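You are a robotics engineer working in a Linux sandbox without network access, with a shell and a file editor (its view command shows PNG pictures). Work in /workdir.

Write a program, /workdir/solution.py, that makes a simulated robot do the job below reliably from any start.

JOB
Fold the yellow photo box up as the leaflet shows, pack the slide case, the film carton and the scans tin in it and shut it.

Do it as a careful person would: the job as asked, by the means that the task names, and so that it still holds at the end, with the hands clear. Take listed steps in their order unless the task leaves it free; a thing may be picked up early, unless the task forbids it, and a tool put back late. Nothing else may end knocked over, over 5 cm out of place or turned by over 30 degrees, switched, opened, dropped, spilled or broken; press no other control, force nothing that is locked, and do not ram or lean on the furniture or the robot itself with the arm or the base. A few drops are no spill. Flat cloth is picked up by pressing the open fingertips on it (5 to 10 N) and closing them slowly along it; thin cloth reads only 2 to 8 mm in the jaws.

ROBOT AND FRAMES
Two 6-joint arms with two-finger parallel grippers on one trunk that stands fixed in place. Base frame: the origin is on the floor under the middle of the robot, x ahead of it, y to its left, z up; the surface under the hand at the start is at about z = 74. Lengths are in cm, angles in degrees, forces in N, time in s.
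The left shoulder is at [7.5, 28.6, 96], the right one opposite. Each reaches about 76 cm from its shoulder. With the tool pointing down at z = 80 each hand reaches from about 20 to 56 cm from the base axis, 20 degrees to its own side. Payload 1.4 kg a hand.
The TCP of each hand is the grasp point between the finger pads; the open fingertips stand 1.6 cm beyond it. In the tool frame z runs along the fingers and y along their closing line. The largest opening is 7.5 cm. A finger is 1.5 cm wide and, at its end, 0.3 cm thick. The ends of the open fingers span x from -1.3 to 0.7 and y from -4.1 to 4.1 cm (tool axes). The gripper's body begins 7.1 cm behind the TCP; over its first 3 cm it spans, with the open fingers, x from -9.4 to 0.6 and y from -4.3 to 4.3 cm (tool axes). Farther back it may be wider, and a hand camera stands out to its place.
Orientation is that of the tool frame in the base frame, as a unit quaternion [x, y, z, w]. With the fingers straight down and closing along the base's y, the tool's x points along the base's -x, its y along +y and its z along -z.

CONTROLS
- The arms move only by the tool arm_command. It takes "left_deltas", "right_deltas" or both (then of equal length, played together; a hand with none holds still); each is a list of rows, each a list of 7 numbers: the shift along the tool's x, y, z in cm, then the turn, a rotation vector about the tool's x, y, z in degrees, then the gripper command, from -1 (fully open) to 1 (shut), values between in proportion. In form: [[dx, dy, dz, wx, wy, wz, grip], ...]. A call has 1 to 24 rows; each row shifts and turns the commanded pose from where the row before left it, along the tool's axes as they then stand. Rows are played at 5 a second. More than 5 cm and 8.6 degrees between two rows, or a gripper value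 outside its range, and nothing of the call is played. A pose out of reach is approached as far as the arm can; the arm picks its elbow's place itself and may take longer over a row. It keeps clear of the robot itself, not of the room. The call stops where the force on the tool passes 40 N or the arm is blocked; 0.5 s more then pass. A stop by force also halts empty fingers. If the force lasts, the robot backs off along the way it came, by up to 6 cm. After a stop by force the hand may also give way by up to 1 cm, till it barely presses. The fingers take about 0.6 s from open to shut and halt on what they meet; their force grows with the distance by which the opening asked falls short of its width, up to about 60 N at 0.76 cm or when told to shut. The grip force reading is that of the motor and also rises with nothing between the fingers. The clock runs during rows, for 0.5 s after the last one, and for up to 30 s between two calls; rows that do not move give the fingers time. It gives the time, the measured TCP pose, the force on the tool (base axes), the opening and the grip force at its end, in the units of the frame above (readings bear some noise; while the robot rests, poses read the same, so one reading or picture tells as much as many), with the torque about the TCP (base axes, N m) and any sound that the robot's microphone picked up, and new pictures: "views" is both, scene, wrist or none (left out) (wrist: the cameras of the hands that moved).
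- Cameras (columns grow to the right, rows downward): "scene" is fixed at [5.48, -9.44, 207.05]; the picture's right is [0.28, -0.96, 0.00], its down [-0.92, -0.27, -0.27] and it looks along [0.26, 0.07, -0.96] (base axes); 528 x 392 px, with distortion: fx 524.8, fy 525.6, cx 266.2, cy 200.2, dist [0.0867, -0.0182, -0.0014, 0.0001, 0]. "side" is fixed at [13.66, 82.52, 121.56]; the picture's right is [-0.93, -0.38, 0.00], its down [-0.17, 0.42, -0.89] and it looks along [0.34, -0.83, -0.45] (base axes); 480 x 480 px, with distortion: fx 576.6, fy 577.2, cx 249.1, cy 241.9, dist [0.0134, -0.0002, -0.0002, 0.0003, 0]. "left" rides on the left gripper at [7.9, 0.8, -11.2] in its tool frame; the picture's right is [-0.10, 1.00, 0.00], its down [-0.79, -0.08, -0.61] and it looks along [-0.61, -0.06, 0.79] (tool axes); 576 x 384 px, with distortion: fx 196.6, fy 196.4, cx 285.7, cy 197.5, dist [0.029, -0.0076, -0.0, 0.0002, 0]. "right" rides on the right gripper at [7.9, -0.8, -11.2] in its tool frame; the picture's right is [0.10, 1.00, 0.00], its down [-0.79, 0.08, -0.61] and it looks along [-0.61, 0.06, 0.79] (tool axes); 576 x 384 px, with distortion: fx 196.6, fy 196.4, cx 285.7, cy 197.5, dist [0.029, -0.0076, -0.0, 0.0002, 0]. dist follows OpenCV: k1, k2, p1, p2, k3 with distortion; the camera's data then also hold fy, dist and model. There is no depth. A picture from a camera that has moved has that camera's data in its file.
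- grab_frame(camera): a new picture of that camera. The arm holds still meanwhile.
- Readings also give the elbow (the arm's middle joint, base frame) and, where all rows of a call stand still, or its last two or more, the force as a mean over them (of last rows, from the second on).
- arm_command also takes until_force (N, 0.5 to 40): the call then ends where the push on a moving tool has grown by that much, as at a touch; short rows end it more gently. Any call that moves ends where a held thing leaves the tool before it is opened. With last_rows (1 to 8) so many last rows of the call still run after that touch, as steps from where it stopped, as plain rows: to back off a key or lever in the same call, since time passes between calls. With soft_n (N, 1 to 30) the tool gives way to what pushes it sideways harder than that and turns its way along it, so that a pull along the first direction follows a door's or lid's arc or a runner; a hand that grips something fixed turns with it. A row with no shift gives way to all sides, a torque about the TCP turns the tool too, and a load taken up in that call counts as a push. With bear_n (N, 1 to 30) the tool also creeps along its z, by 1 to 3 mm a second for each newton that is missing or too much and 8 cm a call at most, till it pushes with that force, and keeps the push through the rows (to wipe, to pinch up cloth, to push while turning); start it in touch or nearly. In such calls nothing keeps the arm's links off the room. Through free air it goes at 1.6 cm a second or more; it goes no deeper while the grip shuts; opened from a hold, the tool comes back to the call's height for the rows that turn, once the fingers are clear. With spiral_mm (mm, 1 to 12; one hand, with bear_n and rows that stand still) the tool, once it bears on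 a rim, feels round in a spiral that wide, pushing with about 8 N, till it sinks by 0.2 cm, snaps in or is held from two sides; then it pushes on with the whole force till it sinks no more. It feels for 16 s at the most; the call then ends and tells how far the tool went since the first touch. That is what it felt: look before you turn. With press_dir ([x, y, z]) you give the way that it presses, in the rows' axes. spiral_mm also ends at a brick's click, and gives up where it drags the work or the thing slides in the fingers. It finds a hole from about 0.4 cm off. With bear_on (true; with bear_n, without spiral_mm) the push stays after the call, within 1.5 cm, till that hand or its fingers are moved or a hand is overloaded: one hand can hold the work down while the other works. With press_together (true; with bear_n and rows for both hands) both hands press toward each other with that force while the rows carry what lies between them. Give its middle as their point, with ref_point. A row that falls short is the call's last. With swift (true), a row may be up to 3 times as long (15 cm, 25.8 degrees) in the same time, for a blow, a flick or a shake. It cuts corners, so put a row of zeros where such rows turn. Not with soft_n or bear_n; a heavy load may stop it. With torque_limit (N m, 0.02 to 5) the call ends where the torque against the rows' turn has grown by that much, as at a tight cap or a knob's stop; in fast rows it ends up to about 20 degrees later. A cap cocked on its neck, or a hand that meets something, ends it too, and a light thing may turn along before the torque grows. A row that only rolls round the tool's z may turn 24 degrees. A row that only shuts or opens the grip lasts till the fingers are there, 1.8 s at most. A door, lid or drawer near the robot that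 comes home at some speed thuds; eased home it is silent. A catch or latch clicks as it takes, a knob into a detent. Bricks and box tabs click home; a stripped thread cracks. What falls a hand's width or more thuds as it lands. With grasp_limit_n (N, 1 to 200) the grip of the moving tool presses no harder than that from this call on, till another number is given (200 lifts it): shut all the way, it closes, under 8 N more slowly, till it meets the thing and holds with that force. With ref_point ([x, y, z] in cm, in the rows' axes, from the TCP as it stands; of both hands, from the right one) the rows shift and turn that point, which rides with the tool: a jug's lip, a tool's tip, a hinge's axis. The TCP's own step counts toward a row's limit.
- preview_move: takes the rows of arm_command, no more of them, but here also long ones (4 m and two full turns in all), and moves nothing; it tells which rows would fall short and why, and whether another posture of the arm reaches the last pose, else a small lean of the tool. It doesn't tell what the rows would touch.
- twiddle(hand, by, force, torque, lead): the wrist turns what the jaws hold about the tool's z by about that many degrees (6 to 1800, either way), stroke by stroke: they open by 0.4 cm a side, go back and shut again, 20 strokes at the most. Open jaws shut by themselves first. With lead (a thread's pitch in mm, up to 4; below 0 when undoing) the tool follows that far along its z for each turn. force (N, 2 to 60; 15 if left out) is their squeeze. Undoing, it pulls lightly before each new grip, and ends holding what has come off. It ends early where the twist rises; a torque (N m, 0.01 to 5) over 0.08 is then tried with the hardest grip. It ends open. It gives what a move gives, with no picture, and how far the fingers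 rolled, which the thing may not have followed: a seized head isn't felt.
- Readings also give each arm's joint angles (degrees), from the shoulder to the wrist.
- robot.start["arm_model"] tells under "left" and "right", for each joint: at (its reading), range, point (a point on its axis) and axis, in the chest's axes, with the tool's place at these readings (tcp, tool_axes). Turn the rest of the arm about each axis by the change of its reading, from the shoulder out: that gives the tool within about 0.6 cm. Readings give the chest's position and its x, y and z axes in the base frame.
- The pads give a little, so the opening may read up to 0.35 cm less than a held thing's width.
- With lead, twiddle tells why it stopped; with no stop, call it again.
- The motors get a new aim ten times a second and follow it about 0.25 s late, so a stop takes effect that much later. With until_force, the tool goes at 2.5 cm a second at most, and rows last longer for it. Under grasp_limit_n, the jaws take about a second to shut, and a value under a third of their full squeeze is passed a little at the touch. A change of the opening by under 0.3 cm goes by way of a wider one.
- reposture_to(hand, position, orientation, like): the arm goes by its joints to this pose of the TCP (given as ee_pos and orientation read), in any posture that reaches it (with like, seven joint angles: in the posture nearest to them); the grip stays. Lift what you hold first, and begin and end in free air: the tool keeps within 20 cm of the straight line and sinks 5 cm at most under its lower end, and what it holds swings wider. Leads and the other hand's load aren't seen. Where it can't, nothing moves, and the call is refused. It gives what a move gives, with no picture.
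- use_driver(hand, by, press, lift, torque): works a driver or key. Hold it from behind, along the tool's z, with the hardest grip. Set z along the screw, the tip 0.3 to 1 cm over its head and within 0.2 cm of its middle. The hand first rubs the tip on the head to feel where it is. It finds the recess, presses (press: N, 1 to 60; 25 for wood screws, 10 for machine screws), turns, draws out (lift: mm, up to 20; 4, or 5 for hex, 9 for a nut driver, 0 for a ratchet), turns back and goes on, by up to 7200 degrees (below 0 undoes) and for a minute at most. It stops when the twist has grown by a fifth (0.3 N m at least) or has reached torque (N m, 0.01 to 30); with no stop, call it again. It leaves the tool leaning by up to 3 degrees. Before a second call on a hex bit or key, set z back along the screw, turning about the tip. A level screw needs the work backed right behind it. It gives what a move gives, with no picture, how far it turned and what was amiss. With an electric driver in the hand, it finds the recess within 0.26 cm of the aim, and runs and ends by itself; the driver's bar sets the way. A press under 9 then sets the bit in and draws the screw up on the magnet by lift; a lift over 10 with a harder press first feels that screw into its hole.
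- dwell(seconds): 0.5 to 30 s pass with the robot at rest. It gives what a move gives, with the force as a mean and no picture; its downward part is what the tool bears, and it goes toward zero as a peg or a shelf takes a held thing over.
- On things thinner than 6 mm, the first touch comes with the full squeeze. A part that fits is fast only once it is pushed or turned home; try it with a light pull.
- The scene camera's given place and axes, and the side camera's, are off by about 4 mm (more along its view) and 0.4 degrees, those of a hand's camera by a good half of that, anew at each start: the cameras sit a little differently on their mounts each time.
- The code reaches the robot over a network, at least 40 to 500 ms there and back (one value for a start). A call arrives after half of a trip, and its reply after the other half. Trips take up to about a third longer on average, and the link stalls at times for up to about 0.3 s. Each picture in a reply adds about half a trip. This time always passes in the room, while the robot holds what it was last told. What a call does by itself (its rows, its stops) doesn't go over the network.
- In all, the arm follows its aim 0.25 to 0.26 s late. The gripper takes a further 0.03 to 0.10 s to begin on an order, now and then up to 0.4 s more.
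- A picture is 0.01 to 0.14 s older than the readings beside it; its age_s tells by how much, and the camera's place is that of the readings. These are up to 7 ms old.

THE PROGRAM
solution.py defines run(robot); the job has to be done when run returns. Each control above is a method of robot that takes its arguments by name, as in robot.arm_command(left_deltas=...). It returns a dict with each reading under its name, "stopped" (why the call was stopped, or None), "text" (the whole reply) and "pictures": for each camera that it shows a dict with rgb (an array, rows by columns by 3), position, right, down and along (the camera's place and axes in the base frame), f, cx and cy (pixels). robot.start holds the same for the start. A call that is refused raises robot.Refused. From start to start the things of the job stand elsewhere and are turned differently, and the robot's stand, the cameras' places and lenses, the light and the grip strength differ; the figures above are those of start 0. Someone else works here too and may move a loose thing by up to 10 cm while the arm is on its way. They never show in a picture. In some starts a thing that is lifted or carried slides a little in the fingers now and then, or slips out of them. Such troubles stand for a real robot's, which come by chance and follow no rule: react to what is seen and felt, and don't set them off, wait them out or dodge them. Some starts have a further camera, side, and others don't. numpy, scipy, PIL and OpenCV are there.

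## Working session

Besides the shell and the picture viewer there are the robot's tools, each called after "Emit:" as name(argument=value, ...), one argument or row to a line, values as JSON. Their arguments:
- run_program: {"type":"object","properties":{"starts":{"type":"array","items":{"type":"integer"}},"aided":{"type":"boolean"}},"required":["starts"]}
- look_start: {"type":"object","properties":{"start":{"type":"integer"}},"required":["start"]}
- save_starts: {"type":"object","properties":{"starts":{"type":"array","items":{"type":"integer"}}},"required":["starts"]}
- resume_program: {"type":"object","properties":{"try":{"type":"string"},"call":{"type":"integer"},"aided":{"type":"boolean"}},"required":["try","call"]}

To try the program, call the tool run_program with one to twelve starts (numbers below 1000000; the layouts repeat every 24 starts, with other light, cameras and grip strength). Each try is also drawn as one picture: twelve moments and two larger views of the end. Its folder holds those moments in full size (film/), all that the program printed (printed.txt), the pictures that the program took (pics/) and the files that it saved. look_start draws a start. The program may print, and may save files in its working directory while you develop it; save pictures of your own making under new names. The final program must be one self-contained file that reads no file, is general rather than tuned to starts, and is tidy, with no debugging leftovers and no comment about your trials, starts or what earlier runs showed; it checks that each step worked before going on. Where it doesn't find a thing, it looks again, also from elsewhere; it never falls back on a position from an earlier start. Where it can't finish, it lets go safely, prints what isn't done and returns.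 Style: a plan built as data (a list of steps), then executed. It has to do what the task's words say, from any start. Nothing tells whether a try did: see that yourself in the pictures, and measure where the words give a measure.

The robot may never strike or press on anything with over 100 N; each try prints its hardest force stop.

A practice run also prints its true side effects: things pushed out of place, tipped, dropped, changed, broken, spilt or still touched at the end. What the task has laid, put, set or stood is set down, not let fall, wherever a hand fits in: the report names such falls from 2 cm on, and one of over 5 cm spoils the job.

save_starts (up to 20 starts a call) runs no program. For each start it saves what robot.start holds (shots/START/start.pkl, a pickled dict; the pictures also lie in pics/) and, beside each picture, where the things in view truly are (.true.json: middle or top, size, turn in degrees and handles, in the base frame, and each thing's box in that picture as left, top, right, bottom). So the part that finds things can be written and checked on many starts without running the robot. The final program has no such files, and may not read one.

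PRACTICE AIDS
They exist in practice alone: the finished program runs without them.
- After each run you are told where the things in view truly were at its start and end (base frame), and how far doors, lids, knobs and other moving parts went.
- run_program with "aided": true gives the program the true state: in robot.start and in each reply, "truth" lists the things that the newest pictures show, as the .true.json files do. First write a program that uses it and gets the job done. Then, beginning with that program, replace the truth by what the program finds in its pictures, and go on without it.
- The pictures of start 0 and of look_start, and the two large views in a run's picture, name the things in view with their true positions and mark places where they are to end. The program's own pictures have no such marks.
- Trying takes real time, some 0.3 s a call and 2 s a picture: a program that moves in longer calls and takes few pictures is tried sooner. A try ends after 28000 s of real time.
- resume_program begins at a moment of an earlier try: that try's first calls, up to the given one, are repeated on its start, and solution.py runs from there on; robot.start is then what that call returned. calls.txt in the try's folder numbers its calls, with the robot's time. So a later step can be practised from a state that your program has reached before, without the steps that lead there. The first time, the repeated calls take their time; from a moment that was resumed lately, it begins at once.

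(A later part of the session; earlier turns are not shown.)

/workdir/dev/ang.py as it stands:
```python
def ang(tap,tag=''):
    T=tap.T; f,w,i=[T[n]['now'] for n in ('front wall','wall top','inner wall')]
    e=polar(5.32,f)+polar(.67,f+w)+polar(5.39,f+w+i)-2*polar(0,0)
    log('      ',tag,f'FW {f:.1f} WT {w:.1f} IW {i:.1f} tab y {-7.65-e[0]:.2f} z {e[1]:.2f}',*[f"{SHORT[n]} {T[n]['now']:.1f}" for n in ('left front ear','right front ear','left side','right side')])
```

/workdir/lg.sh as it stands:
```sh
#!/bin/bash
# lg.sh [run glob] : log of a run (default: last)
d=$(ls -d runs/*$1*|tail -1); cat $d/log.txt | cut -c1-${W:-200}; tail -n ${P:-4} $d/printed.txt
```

```bash
cd /workdir; W=200 ./lg.sh
```

```text
== raise_back t= 566.0
304 r [4.13 -6.57 13.08] F[-2.9 -0.5 0.5] g0.1 LS=89 RS=89 LFE=90 RFE=90 LBE=94 RBE=85 FW=90 WT=90 IW=90 FLAP=58 LW=96 RW=92 B=36.9,4.6,4
305 look right moved [-0.0 0.0 0.1] play [0.0 -0.0 0.0 -0.0 0.1 -0.1] 293 LS:89>93(89) RS:89>91(89) RW:92>94(92) RBE:85>83(85) 
306 r [3.99 -6.54 7.97] F[0.8 -1.2 0.2] g0.1 
307 r [3.93 -6.57 6.15] F[-1.5 -0.7 3.2] g0.1 
308 r [3.86 -6.51 5.77] F[-1.8 -2.3 14.1] g0.1 LFE=91 RFE=91 B=36.9,4.7,4
310 l a-6.3 I[14.9 7.2] O[14.9 7.2] r-32 F[-0.3 0.1 -0.1] g3.5 / [3.9 -6.5 5.8][-2.6 -2.1 13.7] 
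311 look left moved [0.0 -0.1 -0.0] play [-0.0 0.2 0.1 -0.0 -0.4 0.1] 404 
  plan 1.9/0.1s left [ 0.  0. -6. 90.] [3.9 -6.4 5.8]
312 l a-6.4 I[13.9 5.7] O[13.9 5.7] r-33 F[0.3 0.5 0.3] g3.5 / [3.9 -6.4 5.8][-2.3 -1.9 15.1] 
313 l a-6.9 I[11.3 1.7] O[11.3 1.7] r-33 F[0.7 0.5 1.9] g3.5 / [3.9 -6.4 5.8][-1.4 -2.0 14.2] 
314 l a-8.2 I[11.3 1.7] O[11.3 1.7] r-33 F[-1.9 0.4 0.6] g0.3 14N / [3.9 -6.4 5.8][-1.6 -1.7 14.7] LW=91 B=36.9,4.7,3
315 l a-8.2 I[10.1 5.8] O[10.1 5.8] r-10 F[0.1 0.6 -3.4] g0.3 14N / [3.9 -6.6 5.7][-1.0 -5.2 15.1] BW=15 LID=6 B=36.9,4.7,4,z74.4,t2
316 l a-8.3 I[7.4 9.3] O[7.4 9.3] r13 F[-1.3 4.2 -1.6] g0.3 14N / [3.9 -6.6 5.7][-0.2 -6.3 15.9] BW=38 LW=90 B=36.9,4.7,4,z74.5,t3
317 l a-8.4 I[3.6 11.2] O[3.6 11.2] r29 F[-2.3 5.0 -0.9] g0.3 11N / [3.9 -6.5 5.7][-1.4 -4.3 14.7] BW=65 LID=0 B=36.9,4.7,4,z74.4,t2
318 l a-8.4 I[0.2 11.5] O[0.1 11.5] r32 F[-3.4 5.6 -1.2] g0.3 12N / [3.9 -6.5 5.7][-1.1 -5.6 14.7] LID=-2
319 l a-8.7 I[-2.3 11.1] O[-2.3 11.1] r34 F[-3.9 7.1 -0.9] g0.3 12N / [3.9 -6.6 5.7][-1.2 -5.8 16.1] LID=3 B=36.7,4.4,6,z74.4,t2
320 l a-8.8 I[-2.5 11.0] O[-2.5 11.0] r34 F[-1.7 3.7 1.0] g0.3 12N / [4.1 -6.6 5.8][0.5 -4.1 14.7] LID=4 LW=89
321 l a-7.2 I[-2.4 11.1] O[-2.5 11.2] r34 F[-2.1 3.2 -0.1] g3.5 / [4.1 -6.4 5.7][0.3 -2.2 14.1] !left hand out of reach, approached as far as the arm can: row 1 (row 1: the arm can't take that pose fr
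322 l a-6.0 I[-4.5 12.5] O[-4.5 12.5] r21 F[1.5 -3.9 -0.1] g3.5 / [4.1 -6.4 5.7][-0.1 -2.0 14.3] 
323 r [4.42 -7.73 11.87] F[0.2 0.3 -0.9] g0.1 / [-7.7 3.1 12.4][2.3 -3.4 -0.2] LID=-1 B=36.8,3.9,6
324 look left moved [-0.3 -0.3 3.0] play [0.0 0.0 0.1 -0.0 -0.0 -0.1] 240 BW:50>34(37) LID:3>3(-1) LW:96>96(89) 
== shut t= 612.9
329 r [-0.11 -6.67 12.88] F[-1.3 -0.8 -1.0] g0.1 FLAP=57
330 look right moved [0.0 0.0 -0.1] play [-0.0 -0.0 0.0 -0.1 0.0 0.1] 240 LS:89>92(89) RS:89>92(89) 
331 r [-0.06 -6.71 7.95] F[0.4 0.8 1.3] g0.1 
332 r [0.25 -6.48 8.08] F[-2.6 -0.5 0.2] g0.1 
333 r [0.05 -6.48 8.01] F[-2.5 -0.1 0.8] g0.1 
334 r [-0.09 -6.49 6.12] F[0.1 -0.7 0.5] g0.1 
335 r [-0.00 -6.52 5.72] F[-3.1 -1.6 13.4] g0.1 
337 l a-0.0 I[20.7 13.0] O[20.7 13.0] r-38 F[-1.0 -0.5 0.8] g0.0 43N / [-0.0 -6.5 5.7][-2.2 -3.1 13.7] 
338 look left moved [0.1 -0.1 -0.2] play [-0.1 0.1 0.0 0.1 -0.1 0.1] 300 
  plan 3.1/0.0s left [ -1.5  16.    0.  270. ] [-0.0 -6.4 5.7]
339 l a0.0 I[14.4 5.4] O[14.4 5.4] r-38 F[0.6 0.1 0.6] g0.0 43N / [-0.0 -6.4 5.7][-1.8 -1.1 12.9] 
340 l a0.1 I[6.7 8.8] O[6.7 8.8] r-40 F[1.1 1.1 -1.6] g0.0 43N / [-0.0 -6.4 5.7][-0.6 -1.8 15.0] BW=56 LID=0 B=36.9,3.9,6
341 l a0.1 I[2.6 10.6] O[2.6 10.6] r-40 F[0.5 1.1 -2.7] g0.0 43N / [-0.0 -6.4 5.7][-0.6 -0.7 13.5] BW=79 LID=2
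342 l a0.0 I[-1.8 10.3] O[-1.8 10.3] r-39 F[-1.4 4.0 1.1] g0.0 43N / [-0.0 -6.5 5.7][0.1 -4.8 15.6] RBE=91 BW=91 LID=25 B=36.9,3.9,6,z74.3,t1
343 l a0.0 I[-3.2 9.5] O[-3.2 9.5] r-38 F[-2.5 2.7 0.7] g0.0 43N / [-0.0 -6.5 5.7][-1.2 -2.7 14.3] RBE=92 LID=43
344 l a0.1 I[-3.9 8.8] O[-3.9 8.8] r-38 F[-1.1 3.4 1.9] g0.0 43N / [-0.0 -6.5 5.7][-0.9 -1.1 13.1] LID=52 B=36.9,3.9,6
345 l a0.0 I[-4.3 8.2] O[-4.3 8.2] r-38 F[0.1 6.0 7.4] g0.0 44N / [-0.0 -6.5 5.7][-1.1 -0.9 12.9] LID=60 FLAP=58
346 l a0.0 I[-4.2 8.3] O[-4.2 8.3] r-38 F[-3.6 5.3 4.9] g0.0 43N / [-0.0 -6.5 5.7][-0.7 -2.0 13.9] 
347 r [0.08 -11.91 8.45] F[0.0 0.3 -2.2] g0.1 / [-1.3 3.1 8.4][-1.2 1.5 2.3] RBE=90 BW=90 LID=51 FLAP=56 B=37.3,2.4,6
348 r [0.03 -11.75 11.17] F[1.0 0.7 -1.5] g0.1 / [-1.3 3.1 8.4][-0.5 0.3 2.5] 
349 l a0.2 I[-4.9 7.8] O[-4.9 7.8] r-39 F[-2.0 0.8 4.2] g0.0 44N / [-0.1 -11.8 11.2][0.2 -0.6 -1.7] LID=62
351 r [-0.00 -9.53 10.38] F[-0.5 -1.7 0.2] g0.1 / [-1.3 2.7 7.8][-2.3 1.1 3.7] FLAP=58
352 r [0.01 -7.40 8.24] F[-3.1 -3.6 0.8] g0.1 / [-1.2 2.8 7.6][-1.0 1.8 3.9] BW=88 LID=67 FLAP=109
353 r [0.16 -6.07 7.53] F[-1.3 -2.7 0.7] g0.1 / [-1.3 2.7 7.7][1.7 2.7 5.3] BW=90 LID=65 FLAP=132
355 l a0.2 I[-5.1 7.4] O[-5.1 7.4] r-39 F[0.9 5.2 10.2] g0.0 43N / [0.2 -6.1 7.5][-0.9 -2.8 0.1] LID=67 FLAP=140
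356 l a0.1 I[-5.1 7.3] O[-5.1 7.3] r-39 F[0.6 2.8 8.9] g0.0 43N / [0.2 -6.1 7.5][-0.1 -2.6 -0.1] LID=68 FLAP=141
357 l a0.1 I[-5.0 7.2] O[-5.0 7.2] r-39 F[1.6 0.7 10.1] g0.0 43N / [0.2 -6.1 7.5][-0.7 -3.6 -1.5] 
358 l a0.1 I[-5.0 7.2] O[-5.0 7.2] r-39 F[1.8 3.1 13.2] g0.0 43N / [0.2 -6.1 7.5][-1.6 -2.3 -0.9] FLAP=142
359 l a0.1 I[-5.4 7.2] O[-5.4 7.2] r-40 F[0.6 8.2 14.4] g0.0 43N / [0.2 -6.2 7.3][-0.7 -3.7 -1.0] RBE=92 BW=91 LID=70 FLAP=145 B=37.3,2.2,6
360 l a0.1 I[-5.4 7.1] O[-5.4 7.1] r-40 F[3.4 6.4 14.3] g0.0 43N / [0.2 -6.3 7.2][-0.6 -4.2 -1.8] B=37.3,2.1,6
361 l a0.0 I[-5.3 7.0] O[-5.3 7.0] r-40 F[2.1 3.1 15.6] g0.0 43N / [0.2 -6.3 7.2][-0.3 -3.5 -1.7] BW=90 FLAP=144 B=37.2,2.1,6
362 l a-0.0 I[-5.2 7.0] O[-5.2 7.0] r-40 F[2.3 1.2 17.3] g0.0 43N / [0.2 -6.3 7.2][-0.5 -3.1 -2.6] RBE=90
364 r [-0.05 -9.12 9.14] F[0.0 0.4 -1.8] g0.1 / [-1.5 3.2 5.7][0.3 -0.0 12.9] LS=90 LBE=90 BW=88 LID=95 FLAP=103 B=37.1,2.9,6
365 r [-0.06 -4.99 9.75] F[-0.2 -1.4 -1.5] g0.1 / [-1.5 3.2 5.7][-0.0 -1.0 12.6] 
366 l a-0.0 I[-5.2 5.8] O[-5.2 5.8] r-39 F[0.3 3.9 11.0] g0.0 43N / [0.1 -5.0 9.8][-0.5 -1.0 -0.2] BW=90 LID=93 B=37.1,2.5,7
367 r [-0.10 -6.03 5.07] F[0.8 -6.8 18.6] g0.1 / [-1.4 2.3 5.9][-0.2 4.0 10.2] LFE=91 RFE=91 FW=91 WT=94 IW=85 B=37.1,2.4,7
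368 l a0.1 I[-0.9 11.0] O[-0.9 11.0] r-38 F[2.2 -0.7 -1.5] g0.0 43N / [-0.1 -6.0 5.1][0.8 -5.8 18.6] RS=90 BW=88 LID=94 FLAP=95 RW=91
369 l a-0.1 I[-0.9 11.2] O[-0.9 11.2] r-38 F[-0.7 0.5 0.2] g0.0 43N / [-0.1 -5.9 5.1][-0.6 -4.5 16.5] FW=90 LID=95 FLAP=94 B=37.1,2.5,7
370 r [0.11 -6.94 6.89] F[0.9 0.6 -1.9] g0.1 / [-1.6 6.8 11.2][1.0 -0.4 -0.2] LFE=90 RFE=90 LID=92 FLAP=88 B=37.2,2.3,7
371 r [0.31 -6.91 14.73] F[0.7 -0.2 -1.5] g0.1 / [-1.6 6.8 11.2][-0.1 -0.6 0.2] 
372 l a-0.1 I[-0.9 11.2] O[-0.9 11.2] r-38 F[-0.3 -0.3 -0.8] g0.0 43N 
```

```bash
cd /workdir && ls && wc -l src/*.py dev/*.py && cat mk.sh
```

```text
dev
dry.py
dry2.py
lf.sh
lg.sh
mk.sh
mo.sh
pics
runs
shots
solution.py
src
start0
tr.py
v
    64 src/a_geom.py
   100 src/b_arm.py
    92 src/c_box.py
   293 src/d_vision.py
   119 src/e_arms.py
   237 src/f_plan.py
   386 src/g_job.py
    72 dev/aid.py
     4 dev/ang.py
    41 dev/base0.py
    55 dev/base1.py
   107 dev/bot.py
    17 dev/cam.py
    18 dev/e1.py
    17 dev/e2.py
    26 dev/e3.py
    36 dev/e4.py
    10 dev/e5.py
    13 dev/e6.py
    17 dev/e7.py
    59 dev/fitcol.py
    13 dev/fitk.py
    19 dev/fitk2.py
    32 dev/fitkin.py
    10 dev/idn.py
    62 dev/kin.py
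    17 dev/mont.py
     9 dev/orth.py
    29 dev/outl.py
    12 dev/pin.py
    20 dev/reach1.py
    29 dev/reach2.py
     5 dev/rec.py
    20 dev/rect.py
    34 dev/tap.py
    24 dev/top.py
    51 dev/v1.py
    27 dev/v2.py
    35 dev/v3.py
    28 dev/v4.py
    18 dev/v5.py
    14 dev/v6.py
    16 dev/v7.py
    16 dev/why.py
    21 dev/x1.py
     4 dev/x2.py
     4 dev/x3.py
  2352 total
#!/bin/bash
# mk.sh experiment.py [RUN CALL]...  (RUN CALL: embed the state saved at that call, for resume_program)
cat src/[a-h]_*.py dev/tap.py dev/aid.py dev/ang.py > solution.py
x=$1; shift
if [ -n "$1" ]; then python3 - "$@" >> solution.py <<'EOP'
import glob,base64,zlib,sys
a=sys.argv[1:]
print('STATE=%r'%[base64.b64encode(zlib.compress(open(glob.glob(f'runs/{r}*/state_{c}_*.pkl')[0],'rb').read())) for r,c in zip(a[::2],a[1::2])])
EOP
fi
cat $x >> solution.py
```

```bash
cd /workdir && cat src/a_geom.py src/b_arm.py src/c_box.py
```

```text
"""Folds the yellow photo box as its leaflet shows, packs three things in it and shuts it.

Lengths are in cm, angles in degrees.  The box frame has its origin on the table under the
middle of the base, -y toward the front wall and +y toward the lid.  A pose is a pair (p, R).
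"""
import cv2
import numpy as np
from scipy.ndimage import map_coordinates
from scipy.spatial import cKDTree
from scipy.spatial.distance import cdist
from scipy.spatial.transform import Rotation

# ---------------------------------------------------------------- geometry
X, Y, Z = np.eye(3)


def sind(a):
    return np.sin(np.radians(a))


def cosd(a):
    return np.cos(np.radians(a))


def norm(v):
    return np.linalg.norm(v, axis=-1)


def unit(v):
    return v / np.maximum(norm(v), 1e-9)[..., None]


def turn(axis, angle=1.0):
    """Rotation matrices for the rotation vectors axis * angle (any number of them)."""
    v = np.radians(np.asarray(axis, float) * np.asarray(angle, float)[..., None])
    return Rotation.from_rotvec(v.reshape(-1, 3)).as_matrix().reshape(v.shape + (3,))


def rotvec(R):
    return Rotation.from_matrix(R.reshape(-1, 3, 3)).as_rotvec(degrees=True).reshape(R.shape[:-1])


def apply(R, v):
    return np.einsum('...ij,...j->...i', R, v)


def transposed(R):
    return np.swapaxes(R, -1, -2)


def heading(v):
    return np.degrees(np.arctan2(v[..., 1], v[..., 0]))


def segment_gap(a, b, c, d):
    """Distance between the segments a-b and c-d."""
    u, v, w = b - a, d - c, a - c
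    uu, vv, uv, uw, vw = (np.einsum('...i,...i', m, n) for m, n in ((u, u), (v, v), (u, v), (u, w), (v, w)))
    s = np.clip((uv * vw - vv * uw) / (uu * vv - uv * uv + 1e-9), 0, 1)
    t = np.clip((uv * s + vw) / (vv + 1e-9), 0, 1)
    s = np.clip((uv * t - uw) / (uu + 1e-9), 0, 1)
    return norm(w + s[..., None] * u - t[..., None] * v)


# ---------------------------------------------------------------- the arms
HANDS = {'left': 1, 'right': -1}
OTHER = {'left': 'right', 'right': 'left'}
JOINT_RANGE = np.array([[-148, 173], [-88, 118], [2, 175], [-88, 88], [2, 178], [-118, 118.0]])
STIFFNESS = np.array([200, 380, 290, 14, 11, 9.0])      # N m per radian
TCP = np.array([4.4, 0, 16.63])                         # from the wrist, tool axes
TIP = 1.6                                               # fingertips beyond the TCP
OPEN = 7.5
UPPER_ARM, FOREARM, WRIST = 26.4, np.array([-6, 0, 24.5]), 7.4


def chain(hand, q):
    """Points, axes and link frames of the six joints."""
    s = HANDS[hand]
    p = np.broadcast_to(np.array([6, 30.0 * s, 96]), q.shape[:-1] + (3,))
    R = np.eye(3)
    points, axes, frames = [], [], []
    links = ((-s * Z, 2 * X), (Y, UPPER_ARM * Z), (Y, FOREARM), (Y, WRIST * Z), (-s * X, 0 * X), (-s * Z, TCP))
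    for i, (axis, link) in enumerate(links):
        R = R @ turn(axis, q[..., i] - 90 * (i == 4))
        points.append(p)
        axes.append(R @ axis)
        frames.append(R)
        p = p + R @ link
    return np.stack(points + [p], -2), np.stack(axes, -2), frames


def tool_pose(hand, q):
    points, _, frames = chain(hand, q)
    return points[..., 6, :], frames[5]


def joints_for(hand, p, R):
    """Joint angles for tool poses, and how many degrees they keep from the limits."""
    s = HANDS[hand]
    wrist = p - R @ TCP - [6, 30 * s, 96]
    yaw = heading(wrist)
    M = turn(Z, -yaw) @ R
    pitch = np.degrees(np.arctan2(M[..., 0, 2], M[..., 2, 2])) % 360
    r = norm(wrist[..., :2]) - 2 - WRIST * sind(pitch)
    z = wrist[..., 2] - WRIST * cosd(pitch)
    fore = norm(FOREARM)
    k = (r * r + z * z - UPPER_ARM ** 2 - fore ** 2) / (2 * UPPER_ARM * fore)
    bend = np.degrees(np.arccos(np.clip(k, -1, 1)))
    shoulder = np.degrees(np.arctan2(r, z) - np.arctan2(fore * sind(bend), UPPER_ARM + fore * cosd(bend)))
    elbow = bend + np.degrees(np.arctan2(-FOREARM[0], FOREARM[2]))
    q = np.stack([-s * yaw, shoulder, elbow, pitch - shoulder - elbow,
                  90 + s * np.degrees(np.arcsin(np.clip(M[..., 1, 2], -1, 1))),
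                  -s * np.degrees(np.arctan2(M[..., 1, 0], M[..., 1, 1]))], -1)
    margin = np.minimum(q - JOINT_RANGE[:, 0], JOINT_RANGE[:, 1] - q).min(-1)
    return q, np.minimum(margin, bend - 12 - 100 * np.maximum(k - 1, 0))


def spheres_along(rods, spacing):
    """Rows of (link, x, y, z, radius) that fill the given rods."""
    return np.array([[link, *centre, radius] for link, a, b, radius in rods
                     for centre in np.linspace(a, b, int(norm(np.subtract(a, b)) / spacing) + 2)])


# Links: 0 forearm, 1 wrist, 2 gripper body and camera.
ARM_SHAPE = spheres_along([
    (0, (-3, 0, -22), (0, 0, -2), 3.7), (0, (0.6, -1.8, 0.7), (0.6, 1.8, 0.7), 3.2),
    (1, (-7.5, 0, 0.8), (-3, 0, 0.4), 2.8), (1, (-7.3, 0, -2.3), (1.4, 0, -2.9), 2.8),
    (2, (-4.4, 0, -18.1), (-4.4, 0, -12), 2.9), (2, (-8.6, -3.9, -8.5), (-8.6, 3.9, -8.5), 1.1),
    (2, (-0.6, -4.0, -8.0), (-0.6, 4.0, -8.0), 1.1), (2, (-5.9, -3.7, -8.4), (-3.3, -3.7, -8.4), 1.1),
    (2, (-5.9, 3.7, -8.4), (-3.3, 3.7, -8.4), 1.1), (2, (2, 0, -12.2), (6, 0, -12.2), 0.9),
    (2, (8.6, -0.5, -12.1), (8.6, 0.5, -12.1), 1.7)], 3.0)
# One finger, from its pad's face outward.
FINGER_SHAPE = spheres_along([
    (2, (0.2, 0.25, 1.3), (0.4, 2.3, -6.4), 0.3), (2, (-0.6, 0.25, 1.2), (-9.3, 2.3, -6.2), 0.3),
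    (2, (-2.5, 0.3, -0.5), (-9.2, 0.3, -6.2), 0.3), (2, (0.4, 0.3, -1), (0.4, 0.3, -6.4), 0.3)], 2.2)
RADII = np.r_[ARM_SHAPE[:, 4], FINGER_SHAPE[:, 4], FINGER_SHAPE[:, 4]]


def arm_spheres(hand, q, gap):
    """Centres of the spheres that stand for the arm; RADII gives their sizes."""
    points, _, frames = chain(hand, q)
    parts = []
    for link, (point, frame) in enumerate(((3, 2), (4, 3), (6, 5))):
        parts.append(points[..., point, None, :] + ARM_SHAPE[ARM_SHAPE[:, 0] == link, 1:4] @ transposed(frames[frame]))
    finger = FINGER_SHAPE[:, 1:4] + np.asarray(gap)[..., None, None] / 2 * Y
    for mirror in (1, -1):
        parts.append(points[..., 6, None, :] + (finger * [1, mirror, 1]) @ transposed(frames[5]))
    return np.concatenate(parts, -2)


def trunk_gap(spheres):
    """Clearance between an arm and the robot's own cross beam."""
    out = np.stack([spheres[..., 0] - 16.2, abs(spheres[..., 1]) - 43.7, abs(spheres[..., 2] - 82.7) - 3.7], -1)
    return (norm(np.maximum(out, 0)) + np.minimum(out.max(-1), 0) - RADII).min(-1)


def arms_gap(many, other):
    """Clearance of each arm posture in many from all the postures in other."""
    a, b = many.reshape(-1, 3).astype(np.float32), other.reshape(-1, 3).astype(np.float32)
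    radii = np.tile(RADII, len(b) // len(RADII)).astype(np.float32)
    gaps = np.concatenate([(cdist(part, b) - radii).min(1) for part in np.array_split(a, len(a) // 4000 + 1)])
    return (gaps.reshape(many.shape[:-1]) - RADII).min(-1)


# ---------------------------------------------------------------- the blank
CARD, WALL = 0.27, 5.3


class Panel:
    """A convex piece of the flat blank, hinged to its parent."""

    def __init__(self, parent, hinge, out, corners):
        self.parent = parent
        self.hinge = np.array([*hinge, CARD / 2])
        self.out = np.array([*out, 0.0])
        self.axis = np.cross(self.out, Z)
        corners = np.array([[x, y, CARD / 2] for x, y in corners])
        if np.cross(corners[1] - corners[0], corners[2] - corners[1])[2] < 0:
            corners = corners[::-1]
        self.corners = corners
        edges = np.roll(corners, -1, 0) - corners
        self.normals = unit(np.cross(edges, Z))
        rim = [(c + e * t, n) for c, e, n in zip(corners, edges, self.normals)
               for t in (np.arange(int(norm(e) / 0.4) + 1) + 0.5) / (int(norm(e) / 0.4) + 1)]
        self.rim, self.rim_normals = map(np.array, zip(*rim))
        grid = np.stack(np.meshgrid(np.arange(-13.65, 14, 0.7), np.arange(-18.9, 32, 0.7), CARD / 2), -1).reshape(-1, 3)
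        self.face = grid[self.outside(grid) < -0.1]

    def outside(self, points):
        return (points @ self.normals.T - (self.corners * self.normals).sum(1)).max(-1)


def make_panels():
    def strip(y0, w0, y1, w1):
        return [(-w0, y0), (w0, y0), (w1, y1), (-w1, y1)]

    panels = {
        'base': Panel(None, (0, 0), (0, 1), strip(-7.65, 8.65, 7.65, 8.65)),
        'front wall': Panel('base', (0, -7.65), (0, -1), strip(-7.65, 8.78, -12.97, 8.78)),
        'wall top': Panel('front wall', (0, -12.97), (0, -1), strip(-12.97, 8.4, -13.64, 8.4)),
        'inner wall': Panel('wall top', (0, -13.64), (0, -1), strip(-13.64, 8.4, -18.73, 8.13)),
        'back wall': Panel('base', (0, 7.65), (0, 1), strip(7.65, 8.6, 12.95, 8.6)),
        'lid': Panel('back wall', (0, 12.95), (0, 1), strip(12.95, 8.25, 27.2, 8.25)),
        'flap': Panel('lid', (0, 27.2), (0, 1), strip(27.2, 7.75, 31.75, 6.55))}
    wing = [(8.2, 13.5), (9.2, 13.8), (10.2, 14.6), (11.3, 16.1), (12.7, 18.65), (12.7, 24.9), (8.2, 26.6)]
    ear = [(9.0, 7.33), (13.8, 7.33), (13.8, 11.3), (12.75, 13.28), (9.0, 13.28)]
    for side, s in (('left', -1), ('right', 1)):
        panels[side + ' side'] = Panel('base', (8.65 * s, 0), (s, 0),
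                                       [(8.65 * s, -7.33), (13.97 * s, -7.33), (13.97 * s, 7.33), (8.65 * s, 7.33)])
        panels[side + ' wing'] = Panel('lid', (8.2 * s, 21.7), (s, 0), [(x * s, y) for x, y in wing])
        for end, e in (('front', -1), ('back', 1)):
            panels[f'{side} {end} ear'] = Panel(side + ' side', (11.3 * s, 7.33 * e), (0, e),
                                                [(x * s, y * e) for x, y in ear])
    return panels


PANELS = make_panels()


def family(name):
    """A panel and all that hang on it."""
    return [name] + [kin for child, panel in PANELS.items() if panel.parent == name for kin in family(child)]


def span(name):
    """How far from its hinge a panel ends, with all that hang on it."""
    return max(((PANELS[kin].corners - PANELS[name].hinge) @ PANELS[name].out).max() for kin in family(name))


def panel_poses(angles):
    """For each panel the pose that takes its points on the flat blank into the box frame."""
    poses = {'base': (np.zeros(3), np.eye(3))}
    for name, panel in PANELS.items():
        if panel.parent:
            p, R = poses[panel.parent]
            fold = turn(panel.axis, angles.get(name, 0.0))
            poses[name] = (p + R @ (panel.hinge - fold @ panel.hinge), R @ fold)
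    return poses


def card_points(poses, part, names=PANELS):
    return np.vstack([poses[n][0] + getattr(PANELS[n], part) @ poses[n][1].T for n in names])


def card_depth(poses, eye, rays, skip=()):
    """How far along each ray from the eye (box frame) the nearest card lies."""
    depth = np.full(len(rays), np.inf)
    for name, (p, R) in poses.items():
        if name not in skip:
            origin, way = (eye - p) @ R, rays @ R
            t = (CARD / 2 - origin[2]) / np.where(abs(way[:, 2]) < 1e-9, 1e-9, way[:, 2])
            hit = (t > 0) & (PANELS[name].outside(origin + t[:, None] * way) < 0.02)
            depth = np.where(hit, np.minimum(depth, t), depth)
    return depth
```

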